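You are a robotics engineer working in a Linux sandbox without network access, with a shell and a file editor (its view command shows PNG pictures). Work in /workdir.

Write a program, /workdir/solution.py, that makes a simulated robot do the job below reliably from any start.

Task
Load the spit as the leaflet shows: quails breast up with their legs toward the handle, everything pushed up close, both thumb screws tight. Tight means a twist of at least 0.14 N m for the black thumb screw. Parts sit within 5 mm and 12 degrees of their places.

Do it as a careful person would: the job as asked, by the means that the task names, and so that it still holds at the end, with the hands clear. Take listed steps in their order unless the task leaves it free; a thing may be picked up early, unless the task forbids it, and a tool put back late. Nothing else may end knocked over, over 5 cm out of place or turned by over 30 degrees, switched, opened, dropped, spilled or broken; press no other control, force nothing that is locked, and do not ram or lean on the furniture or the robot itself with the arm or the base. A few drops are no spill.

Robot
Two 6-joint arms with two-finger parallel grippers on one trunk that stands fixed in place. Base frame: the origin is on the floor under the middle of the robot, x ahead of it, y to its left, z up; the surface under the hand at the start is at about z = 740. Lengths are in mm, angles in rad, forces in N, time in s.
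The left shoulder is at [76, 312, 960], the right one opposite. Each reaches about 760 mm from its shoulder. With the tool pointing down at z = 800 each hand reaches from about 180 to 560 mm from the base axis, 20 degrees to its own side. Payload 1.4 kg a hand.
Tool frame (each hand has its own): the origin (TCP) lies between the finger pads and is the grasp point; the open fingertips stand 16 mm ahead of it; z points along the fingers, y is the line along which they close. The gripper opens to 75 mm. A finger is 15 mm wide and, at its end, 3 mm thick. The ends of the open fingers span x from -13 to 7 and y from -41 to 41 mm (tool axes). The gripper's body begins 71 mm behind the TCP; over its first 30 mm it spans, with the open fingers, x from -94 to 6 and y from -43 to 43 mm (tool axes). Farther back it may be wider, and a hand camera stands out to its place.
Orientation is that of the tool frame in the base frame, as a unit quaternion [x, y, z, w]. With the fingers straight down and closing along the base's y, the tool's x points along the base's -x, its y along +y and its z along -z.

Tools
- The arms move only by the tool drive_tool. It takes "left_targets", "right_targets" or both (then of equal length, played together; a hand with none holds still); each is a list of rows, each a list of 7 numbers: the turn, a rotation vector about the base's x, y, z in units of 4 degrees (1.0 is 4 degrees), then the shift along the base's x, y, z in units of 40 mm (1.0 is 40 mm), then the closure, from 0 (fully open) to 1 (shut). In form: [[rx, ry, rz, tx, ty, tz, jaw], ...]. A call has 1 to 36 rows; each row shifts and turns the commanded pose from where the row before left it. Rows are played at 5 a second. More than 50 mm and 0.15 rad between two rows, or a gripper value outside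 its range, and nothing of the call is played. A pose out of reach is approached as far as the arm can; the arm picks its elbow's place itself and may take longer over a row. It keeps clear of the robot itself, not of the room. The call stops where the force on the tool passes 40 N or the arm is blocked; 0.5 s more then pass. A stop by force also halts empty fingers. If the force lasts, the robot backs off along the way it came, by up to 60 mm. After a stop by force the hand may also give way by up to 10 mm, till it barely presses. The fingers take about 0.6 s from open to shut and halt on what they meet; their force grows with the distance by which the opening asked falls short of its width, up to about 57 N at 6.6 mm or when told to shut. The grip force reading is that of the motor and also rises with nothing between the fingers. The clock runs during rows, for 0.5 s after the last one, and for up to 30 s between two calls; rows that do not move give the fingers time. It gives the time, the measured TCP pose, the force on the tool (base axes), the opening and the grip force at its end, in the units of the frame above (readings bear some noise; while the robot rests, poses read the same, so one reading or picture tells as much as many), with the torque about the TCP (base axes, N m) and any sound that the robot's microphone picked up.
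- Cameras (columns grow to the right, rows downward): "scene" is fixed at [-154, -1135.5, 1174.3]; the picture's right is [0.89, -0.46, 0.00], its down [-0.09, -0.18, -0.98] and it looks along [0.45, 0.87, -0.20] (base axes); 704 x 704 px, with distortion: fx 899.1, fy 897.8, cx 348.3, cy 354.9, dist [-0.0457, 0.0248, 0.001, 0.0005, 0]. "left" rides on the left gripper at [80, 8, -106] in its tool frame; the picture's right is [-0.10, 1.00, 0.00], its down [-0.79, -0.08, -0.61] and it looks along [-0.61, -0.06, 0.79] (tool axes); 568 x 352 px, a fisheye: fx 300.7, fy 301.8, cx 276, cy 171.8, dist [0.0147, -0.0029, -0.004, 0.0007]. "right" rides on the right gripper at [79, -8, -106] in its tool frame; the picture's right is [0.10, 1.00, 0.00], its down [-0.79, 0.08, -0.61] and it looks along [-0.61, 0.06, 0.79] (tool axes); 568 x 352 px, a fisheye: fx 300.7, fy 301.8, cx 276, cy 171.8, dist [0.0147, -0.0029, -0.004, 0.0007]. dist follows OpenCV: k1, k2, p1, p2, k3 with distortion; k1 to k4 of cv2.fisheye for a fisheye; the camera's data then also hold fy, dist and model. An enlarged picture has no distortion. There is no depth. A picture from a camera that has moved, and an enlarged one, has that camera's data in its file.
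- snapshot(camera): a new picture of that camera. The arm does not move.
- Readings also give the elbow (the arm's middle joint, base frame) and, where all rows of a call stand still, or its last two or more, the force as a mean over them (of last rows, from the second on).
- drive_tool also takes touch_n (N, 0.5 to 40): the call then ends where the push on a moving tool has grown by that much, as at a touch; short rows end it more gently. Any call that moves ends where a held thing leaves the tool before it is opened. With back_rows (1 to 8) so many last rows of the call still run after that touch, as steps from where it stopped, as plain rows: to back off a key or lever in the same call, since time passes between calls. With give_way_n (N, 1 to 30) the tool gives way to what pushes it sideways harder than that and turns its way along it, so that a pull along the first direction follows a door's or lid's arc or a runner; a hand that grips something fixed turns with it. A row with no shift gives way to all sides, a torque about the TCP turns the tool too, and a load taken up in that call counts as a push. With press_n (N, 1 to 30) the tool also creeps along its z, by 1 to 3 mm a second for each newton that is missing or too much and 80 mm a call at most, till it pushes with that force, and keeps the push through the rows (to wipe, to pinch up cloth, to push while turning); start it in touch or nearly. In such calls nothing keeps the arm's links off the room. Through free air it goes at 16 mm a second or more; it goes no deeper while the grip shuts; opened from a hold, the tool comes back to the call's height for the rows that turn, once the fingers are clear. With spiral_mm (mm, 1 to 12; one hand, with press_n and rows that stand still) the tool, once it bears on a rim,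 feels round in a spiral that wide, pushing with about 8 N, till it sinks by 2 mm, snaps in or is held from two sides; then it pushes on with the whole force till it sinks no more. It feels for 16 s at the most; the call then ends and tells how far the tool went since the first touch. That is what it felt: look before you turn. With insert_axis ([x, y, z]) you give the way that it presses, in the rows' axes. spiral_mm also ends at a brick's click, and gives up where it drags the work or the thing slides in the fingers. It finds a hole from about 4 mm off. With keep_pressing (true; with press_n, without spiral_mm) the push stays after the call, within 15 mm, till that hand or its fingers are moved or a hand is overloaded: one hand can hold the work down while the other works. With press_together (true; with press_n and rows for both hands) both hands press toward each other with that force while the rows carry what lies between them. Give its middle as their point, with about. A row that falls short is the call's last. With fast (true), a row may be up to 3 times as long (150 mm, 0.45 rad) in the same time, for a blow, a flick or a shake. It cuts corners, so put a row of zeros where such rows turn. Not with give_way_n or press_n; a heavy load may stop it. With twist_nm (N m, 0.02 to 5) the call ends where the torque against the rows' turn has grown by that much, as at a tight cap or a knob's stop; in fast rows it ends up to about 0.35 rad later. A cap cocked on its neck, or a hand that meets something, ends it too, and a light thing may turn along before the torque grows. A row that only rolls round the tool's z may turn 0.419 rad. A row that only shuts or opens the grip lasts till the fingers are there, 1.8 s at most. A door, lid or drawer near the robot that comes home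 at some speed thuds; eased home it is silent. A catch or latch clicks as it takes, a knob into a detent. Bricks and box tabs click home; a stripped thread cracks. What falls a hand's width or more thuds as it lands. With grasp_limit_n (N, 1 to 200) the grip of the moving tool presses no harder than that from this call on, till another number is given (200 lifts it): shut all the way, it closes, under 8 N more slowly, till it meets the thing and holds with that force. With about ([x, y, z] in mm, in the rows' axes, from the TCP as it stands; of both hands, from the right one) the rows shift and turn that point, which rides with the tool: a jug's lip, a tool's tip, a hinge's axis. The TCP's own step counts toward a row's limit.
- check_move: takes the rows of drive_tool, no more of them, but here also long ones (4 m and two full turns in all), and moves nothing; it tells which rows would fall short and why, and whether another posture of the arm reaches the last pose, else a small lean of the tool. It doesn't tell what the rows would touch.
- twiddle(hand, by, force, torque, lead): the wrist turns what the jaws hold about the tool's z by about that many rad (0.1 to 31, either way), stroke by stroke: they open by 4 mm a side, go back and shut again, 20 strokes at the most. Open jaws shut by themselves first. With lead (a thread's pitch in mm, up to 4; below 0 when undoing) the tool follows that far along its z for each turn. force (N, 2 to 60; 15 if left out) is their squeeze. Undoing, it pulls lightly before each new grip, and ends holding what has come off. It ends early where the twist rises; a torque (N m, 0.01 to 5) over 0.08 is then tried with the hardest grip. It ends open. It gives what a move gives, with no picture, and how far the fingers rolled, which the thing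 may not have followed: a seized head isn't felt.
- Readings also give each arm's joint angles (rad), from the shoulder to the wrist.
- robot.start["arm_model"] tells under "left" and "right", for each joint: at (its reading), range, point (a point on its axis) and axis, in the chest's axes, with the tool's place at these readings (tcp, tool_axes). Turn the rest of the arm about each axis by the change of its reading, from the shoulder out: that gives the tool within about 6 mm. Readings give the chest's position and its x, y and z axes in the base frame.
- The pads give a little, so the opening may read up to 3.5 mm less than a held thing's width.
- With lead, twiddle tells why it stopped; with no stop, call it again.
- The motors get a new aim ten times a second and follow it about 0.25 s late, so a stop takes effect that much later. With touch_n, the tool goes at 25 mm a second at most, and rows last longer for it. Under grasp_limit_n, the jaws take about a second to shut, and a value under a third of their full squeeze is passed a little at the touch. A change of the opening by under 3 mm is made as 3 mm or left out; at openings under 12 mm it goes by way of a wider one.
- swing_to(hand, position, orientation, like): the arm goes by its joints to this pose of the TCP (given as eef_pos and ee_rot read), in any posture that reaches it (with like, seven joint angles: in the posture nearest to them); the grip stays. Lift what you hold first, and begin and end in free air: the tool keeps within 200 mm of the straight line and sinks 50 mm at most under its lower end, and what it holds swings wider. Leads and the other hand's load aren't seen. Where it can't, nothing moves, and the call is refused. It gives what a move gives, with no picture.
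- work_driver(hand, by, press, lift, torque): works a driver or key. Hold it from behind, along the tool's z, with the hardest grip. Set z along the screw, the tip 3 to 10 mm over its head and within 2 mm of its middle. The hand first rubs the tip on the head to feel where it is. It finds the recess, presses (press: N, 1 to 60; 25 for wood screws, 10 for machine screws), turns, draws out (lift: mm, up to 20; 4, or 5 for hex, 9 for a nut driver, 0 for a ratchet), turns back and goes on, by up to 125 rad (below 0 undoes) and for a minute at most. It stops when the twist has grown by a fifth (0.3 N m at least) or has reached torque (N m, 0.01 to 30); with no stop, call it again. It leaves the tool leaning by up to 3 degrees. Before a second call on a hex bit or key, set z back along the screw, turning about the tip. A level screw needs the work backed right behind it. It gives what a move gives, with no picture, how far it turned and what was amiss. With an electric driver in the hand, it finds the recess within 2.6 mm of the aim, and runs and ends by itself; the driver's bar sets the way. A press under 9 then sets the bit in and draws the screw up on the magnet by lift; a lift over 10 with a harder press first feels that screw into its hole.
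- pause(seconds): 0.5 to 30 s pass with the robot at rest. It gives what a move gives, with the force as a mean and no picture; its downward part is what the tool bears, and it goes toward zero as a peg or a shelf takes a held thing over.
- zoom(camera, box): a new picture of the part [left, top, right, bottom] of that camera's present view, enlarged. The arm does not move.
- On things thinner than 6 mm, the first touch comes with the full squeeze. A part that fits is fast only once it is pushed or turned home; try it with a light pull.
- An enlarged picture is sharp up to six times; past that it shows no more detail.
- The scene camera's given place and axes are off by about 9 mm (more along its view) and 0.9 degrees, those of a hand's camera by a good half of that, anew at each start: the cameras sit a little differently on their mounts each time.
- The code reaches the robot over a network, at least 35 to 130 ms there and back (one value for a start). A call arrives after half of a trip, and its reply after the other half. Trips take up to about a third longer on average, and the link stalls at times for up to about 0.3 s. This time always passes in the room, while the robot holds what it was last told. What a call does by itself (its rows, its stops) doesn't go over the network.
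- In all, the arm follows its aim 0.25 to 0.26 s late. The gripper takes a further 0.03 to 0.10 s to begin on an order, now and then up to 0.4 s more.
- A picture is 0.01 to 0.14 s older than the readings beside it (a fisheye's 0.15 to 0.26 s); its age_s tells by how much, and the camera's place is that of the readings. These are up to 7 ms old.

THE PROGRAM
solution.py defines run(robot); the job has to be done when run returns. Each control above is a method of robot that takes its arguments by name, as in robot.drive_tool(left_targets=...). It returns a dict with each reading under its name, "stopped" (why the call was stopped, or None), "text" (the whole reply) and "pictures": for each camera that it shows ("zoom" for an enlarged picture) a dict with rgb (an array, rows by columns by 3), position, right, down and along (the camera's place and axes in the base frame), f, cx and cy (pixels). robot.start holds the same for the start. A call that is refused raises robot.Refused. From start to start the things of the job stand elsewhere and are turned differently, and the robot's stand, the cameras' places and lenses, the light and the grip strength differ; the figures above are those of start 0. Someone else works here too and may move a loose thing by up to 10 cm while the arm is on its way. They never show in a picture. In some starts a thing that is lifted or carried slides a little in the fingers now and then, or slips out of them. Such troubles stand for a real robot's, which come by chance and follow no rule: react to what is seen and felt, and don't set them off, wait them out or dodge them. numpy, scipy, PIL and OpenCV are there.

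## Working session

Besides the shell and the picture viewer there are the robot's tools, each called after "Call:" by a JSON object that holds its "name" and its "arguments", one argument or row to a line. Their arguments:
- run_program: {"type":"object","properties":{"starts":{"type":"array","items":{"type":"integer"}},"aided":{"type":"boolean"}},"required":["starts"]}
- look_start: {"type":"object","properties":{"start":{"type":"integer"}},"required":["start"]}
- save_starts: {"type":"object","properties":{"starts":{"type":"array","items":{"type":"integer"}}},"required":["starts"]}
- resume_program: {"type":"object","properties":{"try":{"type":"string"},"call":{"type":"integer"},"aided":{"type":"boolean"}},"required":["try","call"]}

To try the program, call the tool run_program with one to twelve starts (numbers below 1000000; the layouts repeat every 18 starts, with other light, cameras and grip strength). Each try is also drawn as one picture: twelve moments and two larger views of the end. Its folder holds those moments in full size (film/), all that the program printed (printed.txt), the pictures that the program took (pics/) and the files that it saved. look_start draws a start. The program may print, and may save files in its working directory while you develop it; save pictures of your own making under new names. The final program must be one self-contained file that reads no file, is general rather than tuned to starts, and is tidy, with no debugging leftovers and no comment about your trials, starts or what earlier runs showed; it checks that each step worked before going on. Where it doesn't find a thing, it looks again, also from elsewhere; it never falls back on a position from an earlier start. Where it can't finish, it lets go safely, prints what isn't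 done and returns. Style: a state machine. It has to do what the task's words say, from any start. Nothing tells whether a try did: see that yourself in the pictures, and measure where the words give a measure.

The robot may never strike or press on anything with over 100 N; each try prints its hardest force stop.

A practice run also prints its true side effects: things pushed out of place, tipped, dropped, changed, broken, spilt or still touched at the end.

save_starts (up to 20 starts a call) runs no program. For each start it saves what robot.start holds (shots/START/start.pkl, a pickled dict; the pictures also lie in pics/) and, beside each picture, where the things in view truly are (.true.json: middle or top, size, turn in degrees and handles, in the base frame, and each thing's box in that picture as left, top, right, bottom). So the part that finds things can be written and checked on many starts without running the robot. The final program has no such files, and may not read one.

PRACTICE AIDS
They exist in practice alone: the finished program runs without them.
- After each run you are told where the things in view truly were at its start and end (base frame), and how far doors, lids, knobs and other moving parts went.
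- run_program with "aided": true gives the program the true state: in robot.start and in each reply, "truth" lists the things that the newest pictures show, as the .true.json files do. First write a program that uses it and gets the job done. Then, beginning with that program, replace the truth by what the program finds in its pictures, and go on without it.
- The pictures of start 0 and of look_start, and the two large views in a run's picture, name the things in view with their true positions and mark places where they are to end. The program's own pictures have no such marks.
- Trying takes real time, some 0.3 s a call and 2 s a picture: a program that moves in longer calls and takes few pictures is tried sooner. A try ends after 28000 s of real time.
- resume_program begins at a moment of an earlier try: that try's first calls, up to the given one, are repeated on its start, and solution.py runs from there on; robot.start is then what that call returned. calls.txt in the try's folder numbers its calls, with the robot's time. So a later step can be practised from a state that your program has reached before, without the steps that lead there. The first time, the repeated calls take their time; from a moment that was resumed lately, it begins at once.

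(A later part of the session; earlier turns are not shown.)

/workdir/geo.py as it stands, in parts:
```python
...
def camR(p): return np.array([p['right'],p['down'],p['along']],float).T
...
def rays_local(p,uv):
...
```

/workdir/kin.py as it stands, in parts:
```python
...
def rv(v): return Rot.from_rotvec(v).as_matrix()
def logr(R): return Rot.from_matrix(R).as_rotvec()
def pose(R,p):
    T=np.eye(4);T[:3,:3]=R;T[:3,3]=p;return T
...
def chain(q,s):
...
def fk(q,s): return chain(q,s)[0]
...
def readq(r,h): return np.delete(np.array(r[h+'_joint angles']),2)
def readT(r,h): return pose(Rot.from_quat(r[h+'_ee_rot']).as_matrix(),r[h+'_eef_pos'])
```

View /workdir/v/m1.png

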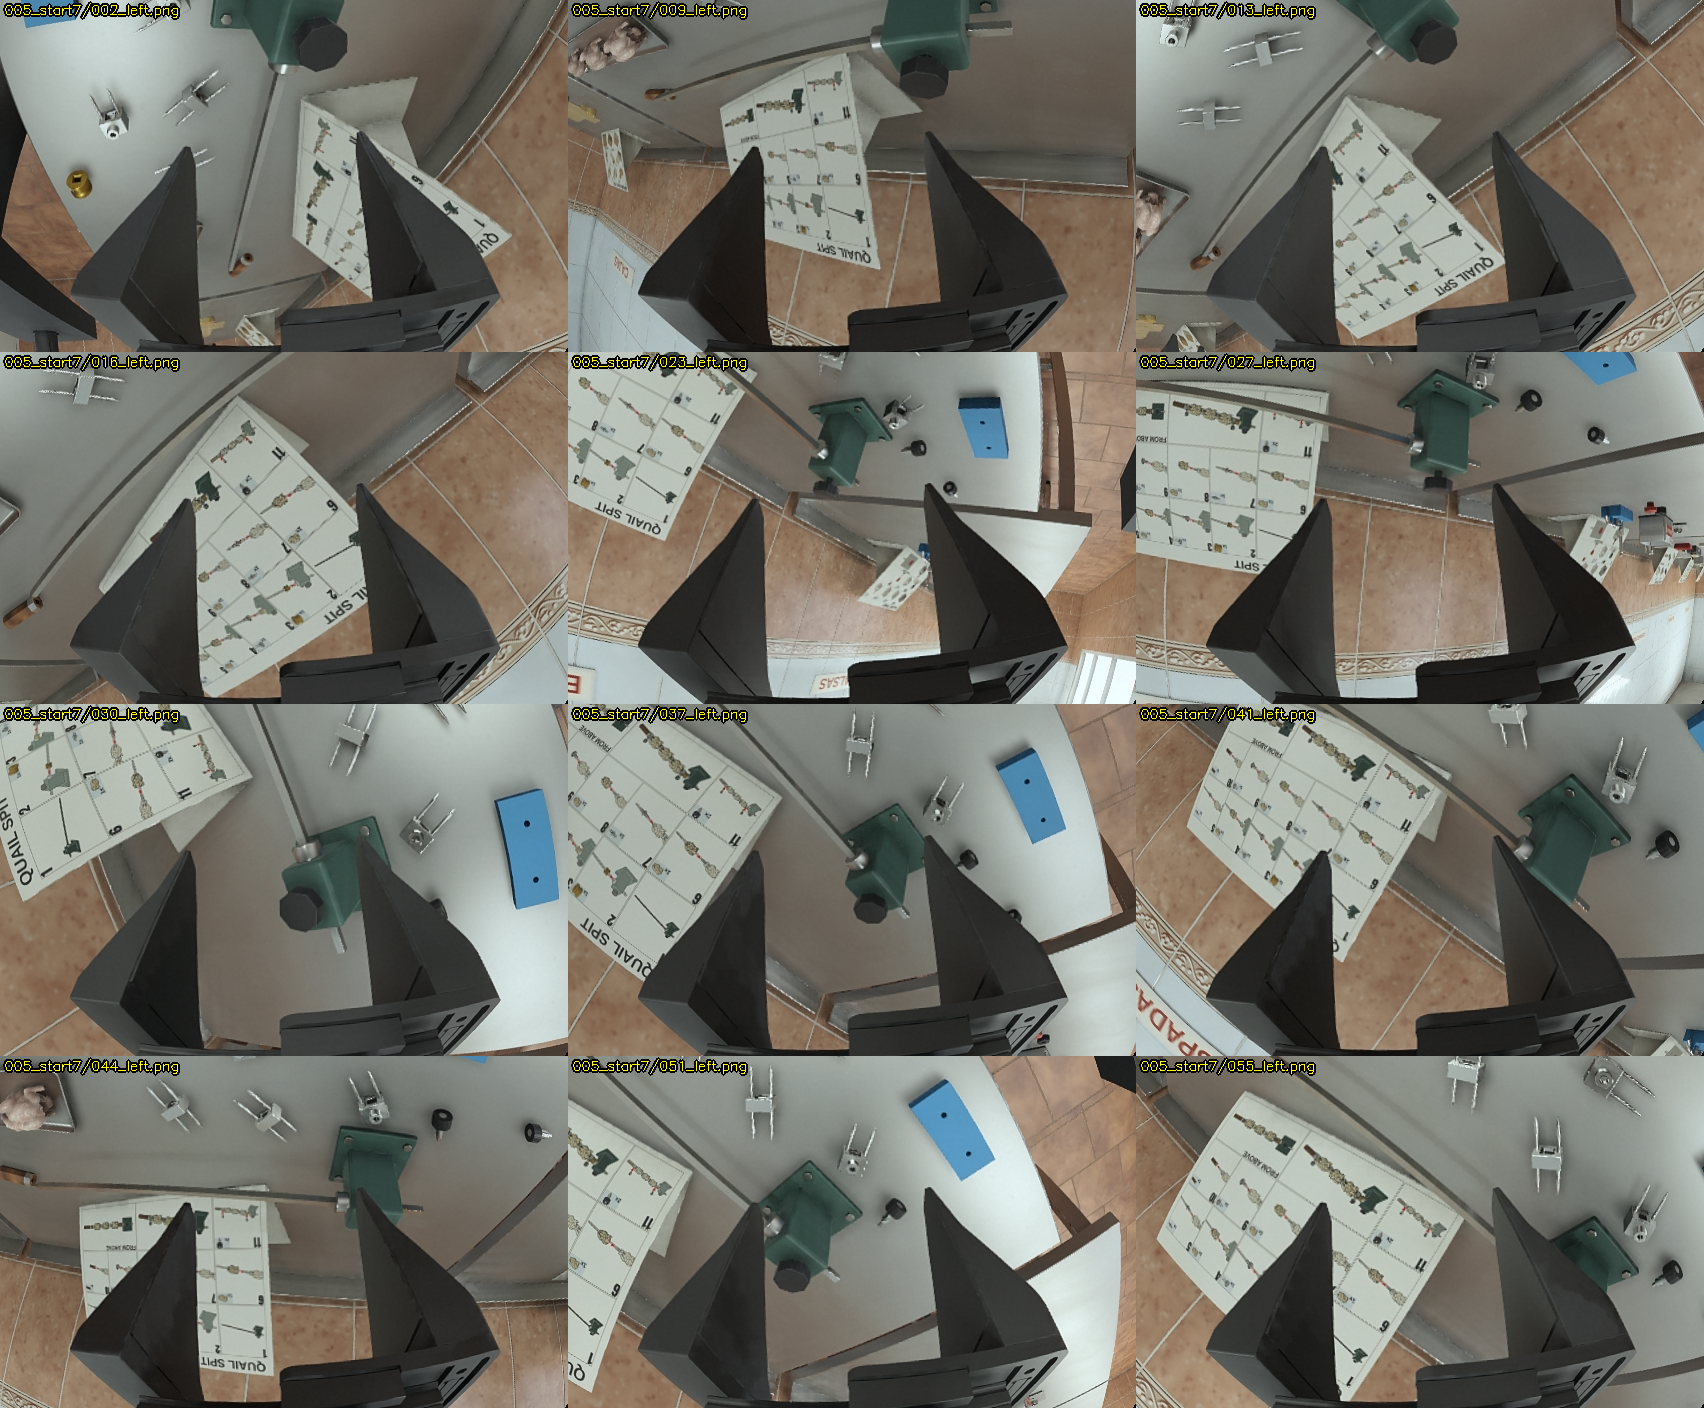

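```bash
cd /workdir; cat > sfm.py <<'E'
from geo import *
import kin,sys
from scipy.sparse import lil_matrix
np.set_printoptions(precision=2,suppress=True,linewidth=200)
def gripmask(ims):
    g=np.array([i.max(2) for i in ims]); m=(np.percentile(g,85,axis=0)<105).astype(np.uint8)
    return cv2.dilate(m,np.ones((9,9),np.uint8))
def tracks(pics,masks):
    sift=cv2.SIFT_create(3000,contrastThreshold=.012); F=[]
    for p,m in zip(pics,masks):
        g=cv2.cvtColor(p['rgb'],cv2.COLOR_RGB2GRAY)
        k,d=sift.detectAndCompute(g,(1-m)*255); d=np.sqrt(d/d.sum(1,keepdims=True))
        uv=np.array([x.pt for x in k])-.25; F.append((uv,rays_local(p,uv),d))
    par={}
    def find(a):
        while par.setdefault(a,a)!=a: a=par[a]
        return a
    for i in range(len(pics)):
        for j in range(i):
            D=F[i][2]@F[j][2].T; b=D.argmax(1); s=np.sort(D,1)[:,-2:]; dd=np.sqrt(np.maximum(2-2*s,1e-9))
            ok=(dd[:,1]<.8*dd[:,0])&(D.argmax(0)[b]==np.arange(len(b)))
            a=np.where(ok)[0]; b=b[ok]
            if len(a)<12: continue
            A=F[i][1][a];B=F[j][1][b]
            t=np.array(pics[i]['position'])-pics[j]['position']
            n=np.cross(A@camR(pics[i]).T,t); n/=np.linalg.norm(n,axis=1)[:,None]
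            ok=(np.abs((n*(B@camR(pics[j]).T)).sum(1))<.2)&(A[:,2]>.3)&(B[:,2]>.3)
            if ok.sum()<12: continue
            a,b,A,B=a[ok],b[ok],A[ok],B[ok]
            E,inl=cv2.findEssentialMat(A[:,:2]/A[:,2:],B[:,:2]/B[:,2:],np.eye(3),cv2.RANSAC,.999,.004)
            if inl is None or inl.sum()<12: continue
            for x,y in zip(a[inl.ravel()>0],b[inl.ravel()>0]): par[find((i,x))]=find((j,y))
    G={}
    for a in list(par): G.setdefault(find(a),[]).append(a)
    return [[(i,F[i][1][k]) for i,k in g] for g in G.values() if len(g)>=3 and len({i for i,_ in g})==len(g)]
def tri(ci,pi,rays,R,t,n):
    d=np.einsum('nij,nj->ni',R[ci],rays); P=np.eye(3)-d[:,:,None]*d[:,None,:]
    A=np.zeros((n,3,3));b=np.zeros((n,3));np.add.at(A,pi,P);np.add.at(b,pi,np.einsum('nij,nj->ni',P,t[ci]))
    return np.linalg.solve(A+1e-9*np.eye(3),b[...,None])[...,0]
def skew(v):
    S=np.zeros(v.shape[:-1]+(3,3));S[...,0,1]=-v[...,2];S[...,0,2]=v[...,1];S[...,1,0]=v[...,2];S[...,1,2]=-v[...,0];S[...,2,0]=-v[...,1];S[...,2,1]=v[...,0];return S
def ba(pics,T):
    ci=np.array([i for t in T for i,_ in t]);pi=np.array([k for k,t in enumerate(T) for _ in t]);rays=np.array([r for t in T for _,r in t])
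    R0=np.array([Rot.from_matrix(camR(p)).as_matrix() for p in pics]);t0=np.array([p['position'] for p in pics],float);R=R0.copy();t=t0.copy();n=len(T);m=len(pics)
    X=tri(ci,pi,rays,R,t,n)
    for it,sc in enumerate([.05]*4+[.02]*4+[.008]*4+[.003]*8+[.0015]*10):
        d=np.einsum('nij,nj->ni',R[ci],rays); v=X[pi]-t[ci]; L=np.linalg.norm(v,axis=1); u=v/L[:,None]; e=u-d
        w=1/(1+(np.linalg.norm(e,axis=1)/sc)**2)**2/(sc*.7)**2
        JX=(np.eye(3)-u[:,:,None]*u[:,None,:])/L[:,None,None]; JC=np.concatenate([skew(d),-JX],2)
        V=np.zeros((n,3,3));np.add.at(V,pi,w[:,None,None]*np.einsum('nki,nkj->nij',JX,JX));V+=np.eye(3)*1e-4
        gx=np.zeros((n,3));np.add.at(gx,pi,w[:,None]*np.einsum('nki,nk->ni',JX,e))
        W=np.zeros((n,m,6,3));W[pi,ci]=w[:,None,None]*np.einsum('nki,nkj->nij',JC,JX);W=W.reshape(n,m*6,3)
        U=np.zeros((m,6,6));np.add.at(U,ci,w[:,None,None]*np.einsum('nki,nkj->nij',JC,JC));gc=np.zeros((m,6));np.add.at(gc,ci,w[:,None]*np.einsum('nki,nk->ni',JC,e))
        pw=np.r_[[1/.06**2]*3,[1/8**2]*3];U+=np.diag(pw);gc+=pw*np.c_[Rot.from_matrix(R@R0.transpose(0,2,1)).as_rotvec(),t-t0]
        from scipy.linalg import block_diag
        Vi=np.linalg.inv(V);Y=W@Vi;H=block_diag(*U)-np.einsum('nik,njk->ij',Y,W,optimize=True);g=gc.ravel()-np.einsum('nik,nk->i',Y,gx)
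        dc=-np.linalg.solve(H,g);X-=np.einsum('nij,nj->ni',Vi,gx+np.einsum('nik,i->nk',W,dc));dc=dc.reshape(m,6)
        R=Rot.from_rotvec(dc[:,:3]).as_matrix()@R;t+=dc[:,3:]
    inl=np.linalg.norm(e,axis=1)<.004
    return R,t,np.bincount(ci[inl],minlength=m),np.median(np.linalg.norm(e,axis=1))*300,X
if __name__=='__main__':
  for run in sys.argv[1:]:
    L=[l for l in pickle.load(open(f'runs/{run}/log.pkl','rb'))['log'] if 'left' in l]
    pics=[];masks=[];meta=[]
    for h in('left','right'):
        ps=[l[h]['pic'] for l in L];m=gripmask([p['rgb'] for p in ps]);pics+=ps;masks+=[m]*len(ps);meta+=[(h,l['r'],l['qc'][h]) for l in L]
    T=tracks(pics,masks);R,t,cnt,e,X=ba(pics,T);print(run,len(T),e,cnt)
    pickle.dump((R,t,cnt,meta,[{k:v for k,v in p.items() if k!='rgb'} for p in pics],X),open(f'runs/{run}/sfm.pkl','wb'))
    if run==sys.argv[1]:
      for i,p in enumerate(pics):
        if cnt[i]<40: continue
        h,r,_=meta[i];Tt=kin.readT(r,h);w=np.degrees(kin.logr(R[i]@camR(p).T))
        print(h[0],cnt[i],kin.readq(r,h),'w',w,t[i]-p['position'],'tool',w@Tt[:3,:3],(t[i]-p['position'])@Tt[:3,:3])
E
time python3 sfm.py 005_start7 005_start3 005_start13 005_start25
```

```text
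005_start7 2040 0.180357635328228 [ 89 195 242 334 230 274 193 214 327 227 121 199 174 232 220 192 178 128 277 159 275 228 158 279 247 205 248 202 253 213 140 253 168 158 209 141 273 112 110 110 171 244 101 103]
l 89 [-0.14  0.33  1.58  0.9   1.36 -1.44] w [-3.06  0.29  2.3 ] [-5.88 -4.9  -4.62] tool [ 0.32 -2.05 -3.23] [-2.41 -8.06  3.02]
l 195 [-0.36  0.39  1.52  0.91  0.99 -0.65] w [-3.04  0.13  1.54] [ 1.53 -7.87  3.91] tool [ 1.53 -1.53 -2.63] [-5.39 -7.06  0.86]
l 242 [-0.01  0.19  1.68  0.73  1.67 -0.7 ] w [-3.56  0.14  1.16] [ 1.76 -2.76 -4.28] tool [ 2.17 -1.22 -2.8 ] [-1.51 -2.94  4.25]
l 334 [ 0.4   0.32  1.57  0.77  2.07 -0.19] w [-2.31  0.57  1.02] [ 4.74  2.45 -2.39] tool [ 1.69  0.32 -1.93] [-1.52  2.14  5.22]
l 230 [ 0.67 -0.12  2.08  0.94  2.31  1.74] w [-1.71  1.15  1.79] [3.5  8.54 2.36] tool [-1.64  1.3  -1.75] [-8.7   0.43  3.86]
l 274 [ 0.37 -0.33  2.38  0.46  2.13  0.81] w [-2.35  0.55  0.96] [4.15 2.87 3.54] tool [ 0.3   1.58 -2.04] [-6.04 -0.28  1.23]
l 193 [-0.34  0.53  1.41  1.03  1.04  0.83] w [-2.49  0.58  2.14] [2.21 4.09 5.12] tool [ 1.21  1.24 -2.85] [-3.25 -2.88 -5.37]
l 214 [-0.03  0.27  1.49  1.13  1.5   0.91] w [-2.62  0.62  2.3 ] [2.75 5.48 3.2 ] tool [ 0.83  1.85 -2.9 ] [-6.32  0.38 -2.79]
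l 327 [-0.12 -0.03  2.17  0.32  1.22  0.54] w [-2.9   1.08  0.94] [3.65 0.2  6.08] tool [ 1.07  1.2  -2.81] [-5.17 -4.36 -2.16]
l 227 [ 0.03 -0.07  1.97  0.84  1.54  0.11] w [-2.84  0.47  2.07] [ 3.89 -2.29  0.82] tool [ 1.77  0.5  -3.04] [-3.69 -2.59  0.86]
l 121 [-0.11  0.38  1.43  1.3   1.61  0.81] w [-2.29 -0.27  2.43] [2.5  3.23 2.77] tool [ 1.49  1.68 -2.49] [-4.2  -0.03 -2.59]
l 199 [0.11 0.24 1.83 0.61 1.3  0.77] w [-2.18  1.62  1.9 ] [4.87 3.83 3.36] tool [ 0.47  1.29 -3.01] [-6.65 -1.   -2.11]
l 174 [ 0.15  0.22  1.63  0.92  1.51 -0.78] w [-2.8   0.87  2.16] [-1.56 -4.94 -4.86] tool [ 1.53 -1.15 -3.1 ] [-1.61 -5.23  4.53]
l 232 [ 0.1   0.17  1.6   0.97  1.78 -0.25] w [-2.76  0.17  1.31] [ 2.63 -2.43 -3.04] tool [ 2.07 -0.14 -2.25] [-2.14 -2.47  3.37]
l 220 [ 0.08 -0.06  1.79  1.03  1.22 -0.76] w [-2.36  1.1   1.87] [-1.82 -9.79 -1.6 ] tool [ 1.1  -1.14 -2.78] [-5.03 -7.5   4.49]
l 192 [-0.25  0.19  1.76  0.49  1.59  0.71] w [-3.16 -0.08  0.53] [0.67 3.26 7.17] tool [ 1.04  1.89 -2.37] [-6.36 -1.37 -4.48]
l 178 [-0.12  0.12  1.87  0.83  1.58  0.72] w [-2.52  0.14  2.26] [3.52 4.45 3.29] tool [ 0.93  1.45 -2.92] [-6.3  -0.16 -1.81]
l 128 [-0.08  0.13  1.68  1.17  1.76  0.12] w [-2.65 -0.43  2.74] [ 2.39 -0.15 -0.71] tool [ 2.12  0.64 -3.13] [-2.14 -0.79  1.01]
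l 277 [ 0.67  0.11  2.03  0.74  2.32 -0.2 ] w [-2.01  0.84  1.67] [ 5.21  1.96 -5.24] tool [ 1.76  0.72 -1.98] [-1.46 -0.2   7.5 ]
l 159 [ 0.23 -0.1   2.    1.04  1.71  1.73] w [-1.93  0.92  1.98] [-0.23  7.29  1.35] tool [-1.04  1.51 -2.26] [-7.37  0.42 -0.7 ]
l 275 [0.36 0.05 1.94 0.64 1.71 0.41] w [-2.16  1.28  1.75] [4.05 1.33 1.61] tool [ 0.87  1.26 -2.65] [-4.42  0.92  0.59]
l 228 [0.34 0.53 1.1  1.3  1.93 0.89] w [-2.09  0.66  1.91] [3.15 4.29 2.56] tool [ 0.5   1.83 -2.2 ] [-5.6   1.88 -0.24]
r 158 [ 0.16  0.09  2.01  0.51  1.48 -1.04] w [ 0.84 -0.52  1.85] [ 0.32 -1.42 -2.44] tool [-0.36 -1.63 -1.27] [2.02 0.17 2.  ]
r 279 [ 0.04 -0.09  2.17  0.51  2.    0.35] w [0.75 0.06 2.15] [-1.43  0.39 -1.79] tool [-1.87  0.08 -1.3 ] [ 2.27 -0.05  0.51]
r 247 [0.04 0.34 1.62 0.61 1.48 0.75] w [ 0.24 -0.62  1.82] [-4.71  1.76  1.39] tool [-1.2   0.43 -1.47] [ 3.84 -0.5  -3.5 ]
r 205 [ 0.24 -0.16  2.01  1.1   2.03  1.68] w [1.19 0.52 1.24] [-1.48  0.96  0.89] tool [-0.06  1.51 -0.97] [ 0.54 -1.09 -1.56]
r 248 [0.34 0.04 1.99 0.83 2.1  0.8 ] w [0.77 0.38 1.14] [-2.24 -0.76 -0.48] tool [-1.04  0.59 -0.78] [ 1.61 -1.78 -0.21]
r 202 [-0.35  0.27  1.86  0.3   1.29  0.59] w [ 0.35 -0.85  1.48] [-2.12  4.01  0.49] tool [-1.44  0.42 -0.88] [ 3.87  1.79 -1.63]
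r 253 [0.52 0.11 1.7  1.08 2.15 0.35] w [0.65 0.57 1.17] [-3.15 -2.27 -2.45] tool [-1.17  0.04 -0.86] [ 4.24 -1.06  1.38]
r 213 [-0.23 -0.05  2.05  0.31  1.76  0.84] w [0.18 0.   1.89] [-2.58  3.1  -0.56] tool [-1.13  1.02 -1.13] [ 3.23 -0.58 -2.41]
r 140 [ 0.17  0.29  1.54  1.19  1.96 -0.4 ] w [ 1.72 -0.14  1.07] [-3.63 -4.29 -2.33] tool [-1.37 -1.37 -0.62] [ 5.25 -0.66  3.  ]
r 253 [-0.19 -0.03  1.87  0.8   1.16  0.23] w [ 0.57 -1.22  1.68] [-3.51  1.59 -0.41] tool [-1.58 -0.2  -1.44] [ 3.72  0.56 -0.95]
r 168 [-0.04  0.2   1.76  1.    1.16 -0.2 ] w [ 1.25 -1.5   0.91] [-3.39 -1.24 -1.31] tool [-1.22 -1.32 -1.18] [ 3.75 -0.83  0.07]
r 158 [-0.04  0.22  1.58  1.24  1.58  0.72] w [ 1.58 -0.83  1.4 ] [-4.28  0.63  1.51] tool [-1.82  0.57 -1.23] [ 3.38 -2.41 -1.92]
r 209 [ 0.22 -0.3   2.38  0.46  1.97 -0.24] w [0.61 0.05 1.7 ] [-0.14 -2.03 -1.62] tool [-1.3  -0.82 -0.94] [ 1.7  -1.04  1.68]
r 141 [ 0.41  0.01  2.16  0.65  2.21 -0.82] w [1.12 0.41 1.37] [ 0.4  -6.32 -2.27] tool [-0.62 -1.55 -0.72] [ 4.72 -0.68  4.75]
r 273 [-0.3  -0.08  1.96  0.67  1.42  0.07] w [ 0.52 -0.96  1.93] [-1.64  1.46 -2.85] tool [-1.77 -0.47 -1.26] [3.29 0.5  1.36]
r 112 [-0.07  0.    1.96  0.84  1.39 -1.25] w [ 1.24 -1.13  1.37] [ 0.31 -3.04 -0.83] tool [ 0.3  -1.88 -1.03] [ 2.91 -1.17  0.38]
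r 110 [ 0.43  0.16  1.89  0.56  2.26 -1.33] w [0.71 0.64 1.8 ] [ 1.29 -6.89 -1.17] tool [ 0.06 -1.76 -1.02] [5.5  0.81 4.44]
r 110 [-0.09  0.3   1.65  1.17  2.02  0.45] w [ 1.72 -0.58  1.46] [-3.39  1.11 -1.9 ] tool [-2.05 -0.11 -1.09] [ 3.82 -0.18  1.3 ]
r 171 [0.43 0.33 1.59 1.18 2.03 0.02] w [1.31 0.34 0.94] [-3.31 -3.86  0.16] tool [-1.38 -0.58 -0.69] [ 4.57 -2.14  0.64]
r 244 [-0.24 -0.23  2.11  0.56  1.35  0.87] w [ 0.24 -0.82  1.84] [-3.6   2.89 -0.54] tool [-1.33  0.84 -1.27] [ 4.13 -1.17 -1.79]
r 101 [ 0.64  0.09  1.78  1.25  1.98 -0.73] w [1.29 0.48 1.  ] [-1.03 -5.58 -1.92] tool [-0.52 -1.44 -0.72] [5.03 0.7  3.18]
r 103 [-0.05  0.62  1.25  1.27  1.1  -0.2 ] w [ 1.34 -1.77  1.11] [-3.95  0.95 -0.09] tool [-1.18 -1.29 -1.76] [3.78 1.43 0.43]
005_start3 2084 0.18156485284896803 [295 166 266 224 105 324 272 329 380 266 280 339 283 183 297 211 274 320 277  83 231 376  95 261  37 140  79  67 182  96 102 202 133 243 175 254 181 279 154  80 180 192 210  99]
005_start13 2307 0.19370675667082055 [233 275 301 265 317 199 425 266 283 173 286 356 287 295 402 340 271 244 205 302 141 302 183 149 212 210 232 147 306 209 272 206 158 272  94 206 222 226 220 194 178 216  96 153]
005_start25 2141 0.1885883298922188 [180 304 333 295 173 253 130 290  61 297 180 367 376 297 315 236 350 180 296 320 243 213 224 229  99  52 222 191 106 194 150 148 213 256 139 156 338 220 106 191 168 116 258 145]
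real	1m30.249s
user	2m47.742s
sys	0m2.615s
```

```bash
cd /workdir; cat > t6.py <<'E'
from geo import *
import kin,sys
from kin import chain,readq,readT,pose,logr
np.set_printoptions(precision=2,suppress=True,linewidth=220)
S={'left':1,'right':-1}
def grav(q,s):
    T,P,A=chain(q,s)
    com=[(P[1]+P[2])/2,(P[2]+P[3])/2,(P[3]+P[4])/2,P[4]+T[:3,2]*20,P[4]+T[:3,2]*90]; m=[1.2,1.0,.46,.35,.6]
    return np.array([sum(A[j]@np.cross((c-P[j])/1000,[0,0,-9.81*mm]) for k,(c,mm) in enumerate(zip(com,m)) if k+1>=j) for j in range(6)])
def X6(x): return pose(rv(x[:3]),x[3:6])
for run in sys.argv[1:]:
    R,t,cnt,meta,pics,X=pickle.load(open(f'runs/{run}/sfm.pkl','rb'))
    D=[]
    for i,(h,r,qc) in enumerate(meta):
        if cnt[i]<90: continue
        Tt=readT(r,h);q=readq(r,h)
        D.append((h,q,np.linalg.inv(kin.fk(q,S[h]))@pose(Rot.from_matrix(camR(pics[i])).as_matrix(),pics[i]['position']),pose(R[i],t[i]),grav(q,S[h]),np.clip((qc-q)/.012,-1,1)))
    C={h:[d[2] for d in D if d[0]==h] for h in S}; C={h:pose(Rot.from_matrix([c[:3,:3] for c in v]).mean().as_matrix(),np.mean([c[:3,3] for c in v],0)) for h,v in C.items()}
    sig0=np.r_[[.04]*6,[.01]*3,[5]*3,[.02]*3,[5]*3,[.02]*6,[.01]*6,[.02]*6,[.01]*6]
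    for name,use in(('off+cam',[1,1,0,0,0,0,0]),('+base',[1,1,1,0,0,0,0]),('+grav',[1,1,0,1,0,0,0]),('+grav+bl',[1,1,0,1,1,0,0]),('+grav+scale',[1,1,0,1,0,1,0]),('+grav+sgn',[1,1,0,1,0,0,1]),('all',[1,1,1,1,1,1,1])):
        sig=sig0*np.repeat(use,6);n=len(sig)
        def res(x,pr=True):
            G=X6(x[:6]*([.03]*3+[10]*3));o=[]
            for h,q,_,Tc,g,sg in D:
                p=x[7+n*(h=='right'):][:n]*sig
                B=pose(np.eye(3),[60,300*S[h],960])
                T=B@X6(p[12:18])@np.linalg.inv(B)@kin.fk(q+p[:6]+p[18:24]*g+p[24:30]*sg+p[30:36]*(q-[0,.2,1.8,.8,1.57,0])+p[36:42]*np.tanh(g/.05),S[h])@C[h]@X6(p[6:12])
                T[:3,3]=(T[:3,3]-[400,0,1000])*(1+x[6]*.02); T=G@T;T[:3,3]+=[400,0,1000]
                o.append(np.r_[logr(T[:3,:3].T@Tc[:3,:3])/.002,(Tc[:3,3]-T[:3,3])/.7])
            return np.r_[np.ravel(o),x] if pr else np.array(o)
        r=least_squares(res,np.zeros(7+2*n),max_nfev=6)
        o=res(r.x,False); print(run,name,'res deg',np.degrees(o[:,:3].std(0)*.002),'mm',o[:,3:].std(0)*.7)
        if name in('+grav','all'):
            for k in(0,1):
                p=r.x[7+n*k:][:n]*sig; print('    off',np.degrees(p[:6]),'cam',np.degrees(p[6:9]),p[9:12],'grav',np.degrees(p[18:24]),*(['\n       base',np.degrees(p[12:15]),p[15:18],'bl',np.degrees(p[24:30]),'sc',p[30:36]*100,'sg',np.degrees(p[36:42])] if name=='all' else []))
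E
OMP_NUM_THREADS=1 python3 t6.py 005_start7 005_start3 > v/a.txt & OMP_NUM_THREADS=1 python3 t6.py 005_start13 005_start25 > v/b.txt; wait; cat v/a.txt v/b.txt
```

```text
005_start7 off+cam res deg [0.17 0.23 0.19] mm [0.6  0.86 0.88]
005_start7 +base res deg [0.15 0.23 0.19] mm [0.51 0.8  0.72]
005_start7 +grav res deg [0.12 0.19 0.17] mm [0.54 0.86 0.86]
    off [-1.06 -0.04  1.52  0.59 -2.56  1.62] cam [-0.22  0.21 -0.02] [ 1.62 -0.49 10.05] grav [-0.    0.02 -0.18  0.75  0.89  0.  ]
    off [-0.28 -0.07 -0.04 -0.29 -1.58 -1.31] cam [-0.13 -0.04 -0.21] [ 2.31 -4.6   0.74] grav [-0.    0.03  0.11  0.45  0.73  0.  ]
005_start7 +grav+bl res deg [0.09 0.09 0.09] mm [0.46 0.59 0.74]
005_start7 +grav+scale res deg [0.11 0.16 0.16] mm [0.43 0.77 0.73]
005_start7 +grav+sgn res deg [0.12 0.19 0.17] mm [0.54 0.85 0.85]
005_start7 all res deg [0.07 0.07 0.08] mm [0.31 0.48 0.63]
    off [-0.68  0.49 -0.4   0.54 -2.72  1.85] cam [-0.16  0.26  0.01] [ 1.61 -0.88  9.3 ] grav [-0.    0.02  0.09  0.06  0.39  0.  ] 
       base [ 0.14 -0.4   0.17] [0.06 3.47 0.86] bl [-0.3  -0.05  0.   -0.06 -0.18 -0.17] sc [-0.23  0.26  0.03 -0.36 -0.01  0.  ] sg [ 0.    0.03 -0.02  0.5   0.06 -0.  ]
    off [-0.09  0.43 -0.8   0.13 -1.56 -1.17] cam [-0.24 -0.08 -0.23] [ 2.23 -4.25 -0.18] grav [ 0.    0.04  0.13 -0.18  0.74 -0.  ] 
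       base [-0.09 -0.43 -0.02] [-0.36 -3.48  0.49] bl [-0.21 -0.06 -0.02 -0.04 -0.09 -0.04] sc [-0.44 -0.34 -0.24 -0.66  0.3  -0.  ] sg [ 0.    0.03 -0.05  0.28  0.09  0.  ]
005_start3 off+cam res deg [0.24 0.21 0.26] mm [0.5  0.8  0.79]
005_start3 +base res deg [0.23 0.2  0.25] mm [0.53 0.8  0.78]
005_start3 +grav res deg [0.17 0.2  0.24] mm [0.45 0.76 0.73]
    off [ 2.23 -0.46  0.22  1.47  2.43 -1.42] cam [-0.19 -0.09 -0.15] [ 5.28  3.21 -6.88] grav [0.   0.01 0.1  0.58 0.42 0.  ]
    off [-1.37 -0.59  0.38  4.86 -0.4   2.49] cam [ 0.44 -0.12 -0.06] [4.31 0.04 4.62] grav [0.   0.02 0.08 0.57 0.83 0.  ]
005_start3 +grav+bl res deg [0.1  0.11 0.11] mm [0.39 0.46 0.57]
005_start3 +grav+scale res deg [0.15 0.18 0.22] mm [0.43 0.71 0.7 ]
005_start3 +grav+sgn res deg [0.16 0.2  0.23] mm [0.45 0.74 0.69]
005_start3 all res deg [0.09 0.1  0.1 ] mm [0.39 0.44 0.51]
    off [ 1.41  0.85 -0.18  1.36  2.57 -1.6 ] cam [-0.24 -0.07 -0.11] [ 4.95  2.31 -6.86] grav [ 0.   -0.08  0.13  0.29  0.07  0.  ] 
       base [-0.41 -0.61 -0.35] [ 0.04 -0.05  0.21] bl [-0.32 -0.09  0.02 -0.06 -0.15 -0.23] sc [ 0.14  1.66  0.06 -0.21 -0.37 -0.13] sg [ 0.    0.05 -0.01  0.33  0.06  0.  ]
    off [-0.93 -0.47  0.22  4.98 -0.32  2.51] cam [ 0.36 -0.12 -0.06] [4.41 0.1  4.25] grav [ 0.    0.09  0.04  0.97  0.8  -0.  ] 
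       base [-0.05 -0.49 -0.23] [ 3.08  0.02 -0.42] bl [-0.37 -0.07 -0.03 -0.01 -0.11 -0.15] sc [ 0.01 -0.49  0.26  0.59  0.53 -0.01] sg [ 0.   -0.03  0.01 -0.04  0.19  0.  ]
005_start13 off+cam res deg [0.18 0.16 0.19] mm [0.71 0.81 0.74]
005_start13 +base res deg [0.16 0.16 0.19] mm [0.6  0.78 0.69]
005_start13 +grav res deg [0.14 0.17 0.15] mm [0.69 0.77 0.69]
    off [ 2.   -0.24  0.16 -4.54  2.2  -3.27] cam [0.55 0.19 0.3 ] [  2.96   2.79 -11.57] grav [ 0.    0.06 -0.07  0.61  1.08 -0.  ]
    off [-1.34  0.59  0.06 -0.49  1.01  0.29] cam [-0.01  0.57  0.49] [-0.62 -2.03 -0.81] grav [-0.    0.01 -0.    0.25  0.77  0.  ]
005_start13 +grav+bl res deg [0.08 0.09 0.08] mm [0.53 0.62 0.63]
005_start13 +grav+scale res deg [0.13 0.16 0.15] mm [0.55 0.76 0.62]
005_start13 +grav+sgn res deg [0.14 0.16 0.15] mm [0.66 0.78 0.67]
005_start13 all res deg [0.06 0.07 0.07] mm [0.43 0.54 0.5 ]
    off [ 1.22 -0.55  0.72 -4.2   2.27 -3.37] cam [0.56 0.2  0.31] [  3.02   2.95 -11.6 ] grav [ 0.    0.07 -0.22  0.47  0.26  0.  ] 
       base [-0.05  0.55 -0.3 ] [-2.5  -2.84 -1.6 ] bl [-0.24 -0.06 -0.   -0.08 -0.14 -0.17] sc [ 0.16 -0.08 -0.22 -0.3   0.12 -0.06] sg [-0.   -0.03  0.04  0.    0.12 -0.  ]
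    off [-0.81  1.07  1.45 -1.33  1.05  0.19] cam [-0.03  0.58  0.49] [-0.64 -2.    0.58] grav [-0.   -0.03 -0.22  0.91  0.03  0.  ] 
       base [ 0.18 -0.01 -0.2 ] [1.19 3.41 1.22] bl [-0.19 -0.06  0.06 -0.   -0.13 -0.08] sc [-0.44  0.97  0.19  0.9  -0.7  -0.  ] sg [0.   0.07 0.09 0.22 0.01 0.  ]
005_start25 off+cam res deg [0.18 0.22 0.18] mm [0.93 0.82 1.16]
005_start25 +base res deg [0.18 0.22 0.18] mm [0.78 0.78 1.05]
005_start25 +grav res deg [0.12 0.2  0.17] mm [0.85 0.81 1.11]
    off [-1.24 -0.09  1.37  0.39 -2.63  1.75] cam [ 0.3   0.2  -0.12] [ 3.58 -1.33 -5.91] grav [-0.    0.03 -0.19  1.01  0.62 -0.  ]
    off [-0.15 -0.06 -2.14  0.6  -1.42 -1.09] cam [-0.55  0.16  0.25] [-6.24 -0.43 19.48] grav [0.   0.05 0.34 0.35 0.66 0.  ]
005_start25 +grav+bl res deg [0.08 0.11 0.08] mm [0.69 0.57 1.12]
005_start25 +grav+scale res deg [0.13 0.18 0.14] mm [0.66 0.76 1.06]
005_start25 +grav+sgn res deg [0.11 0.19 0.17] mm [0.84 0.82 1.12]
005_start25 all res deg [0.08 0.1  0.07] mm [0.61 0.54 1.01]
    off [-0.61  0.36 -0.12  0.63 -2.72  1.99] cam [ 0.25  0.27 -0.09] [ 3.89 -1.08 -6.36] grav [ 0.   -0.    0.08  0.36  0.09 -0.  ] 
       base [ 0.06 -0.42  0.15] [1.12 2.62 0.62] bl [-0.29 -0.06 -0.08 -0.1  -0.12 -0.15] sc [ 0.14  0.48  0.14 -0.21  0.09  0.02] sg [-0.    0.02 -0.01  0.12  0.14 -0.  ]
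    off [-0.23  0.03 -1.66  0.76 -1.58 -0.94] cam [-0.57  0.14  0.24] [-6.3   0.37 18.31] grav [-0.    0.09  0.2   0.02  0.29 -0.  ] 
       base [-0.26 -0.35 -0.06] [-1.86 -2.78  0.62] bl [-0.22 -0.05 -0.01 -0.04 -0.1  -0.12] sc [-0.14 -0.96 -0.57 -0.71  0.34  0.01] sg [-0.    0.   -0.1   0.08  0.1   0.  ]
```

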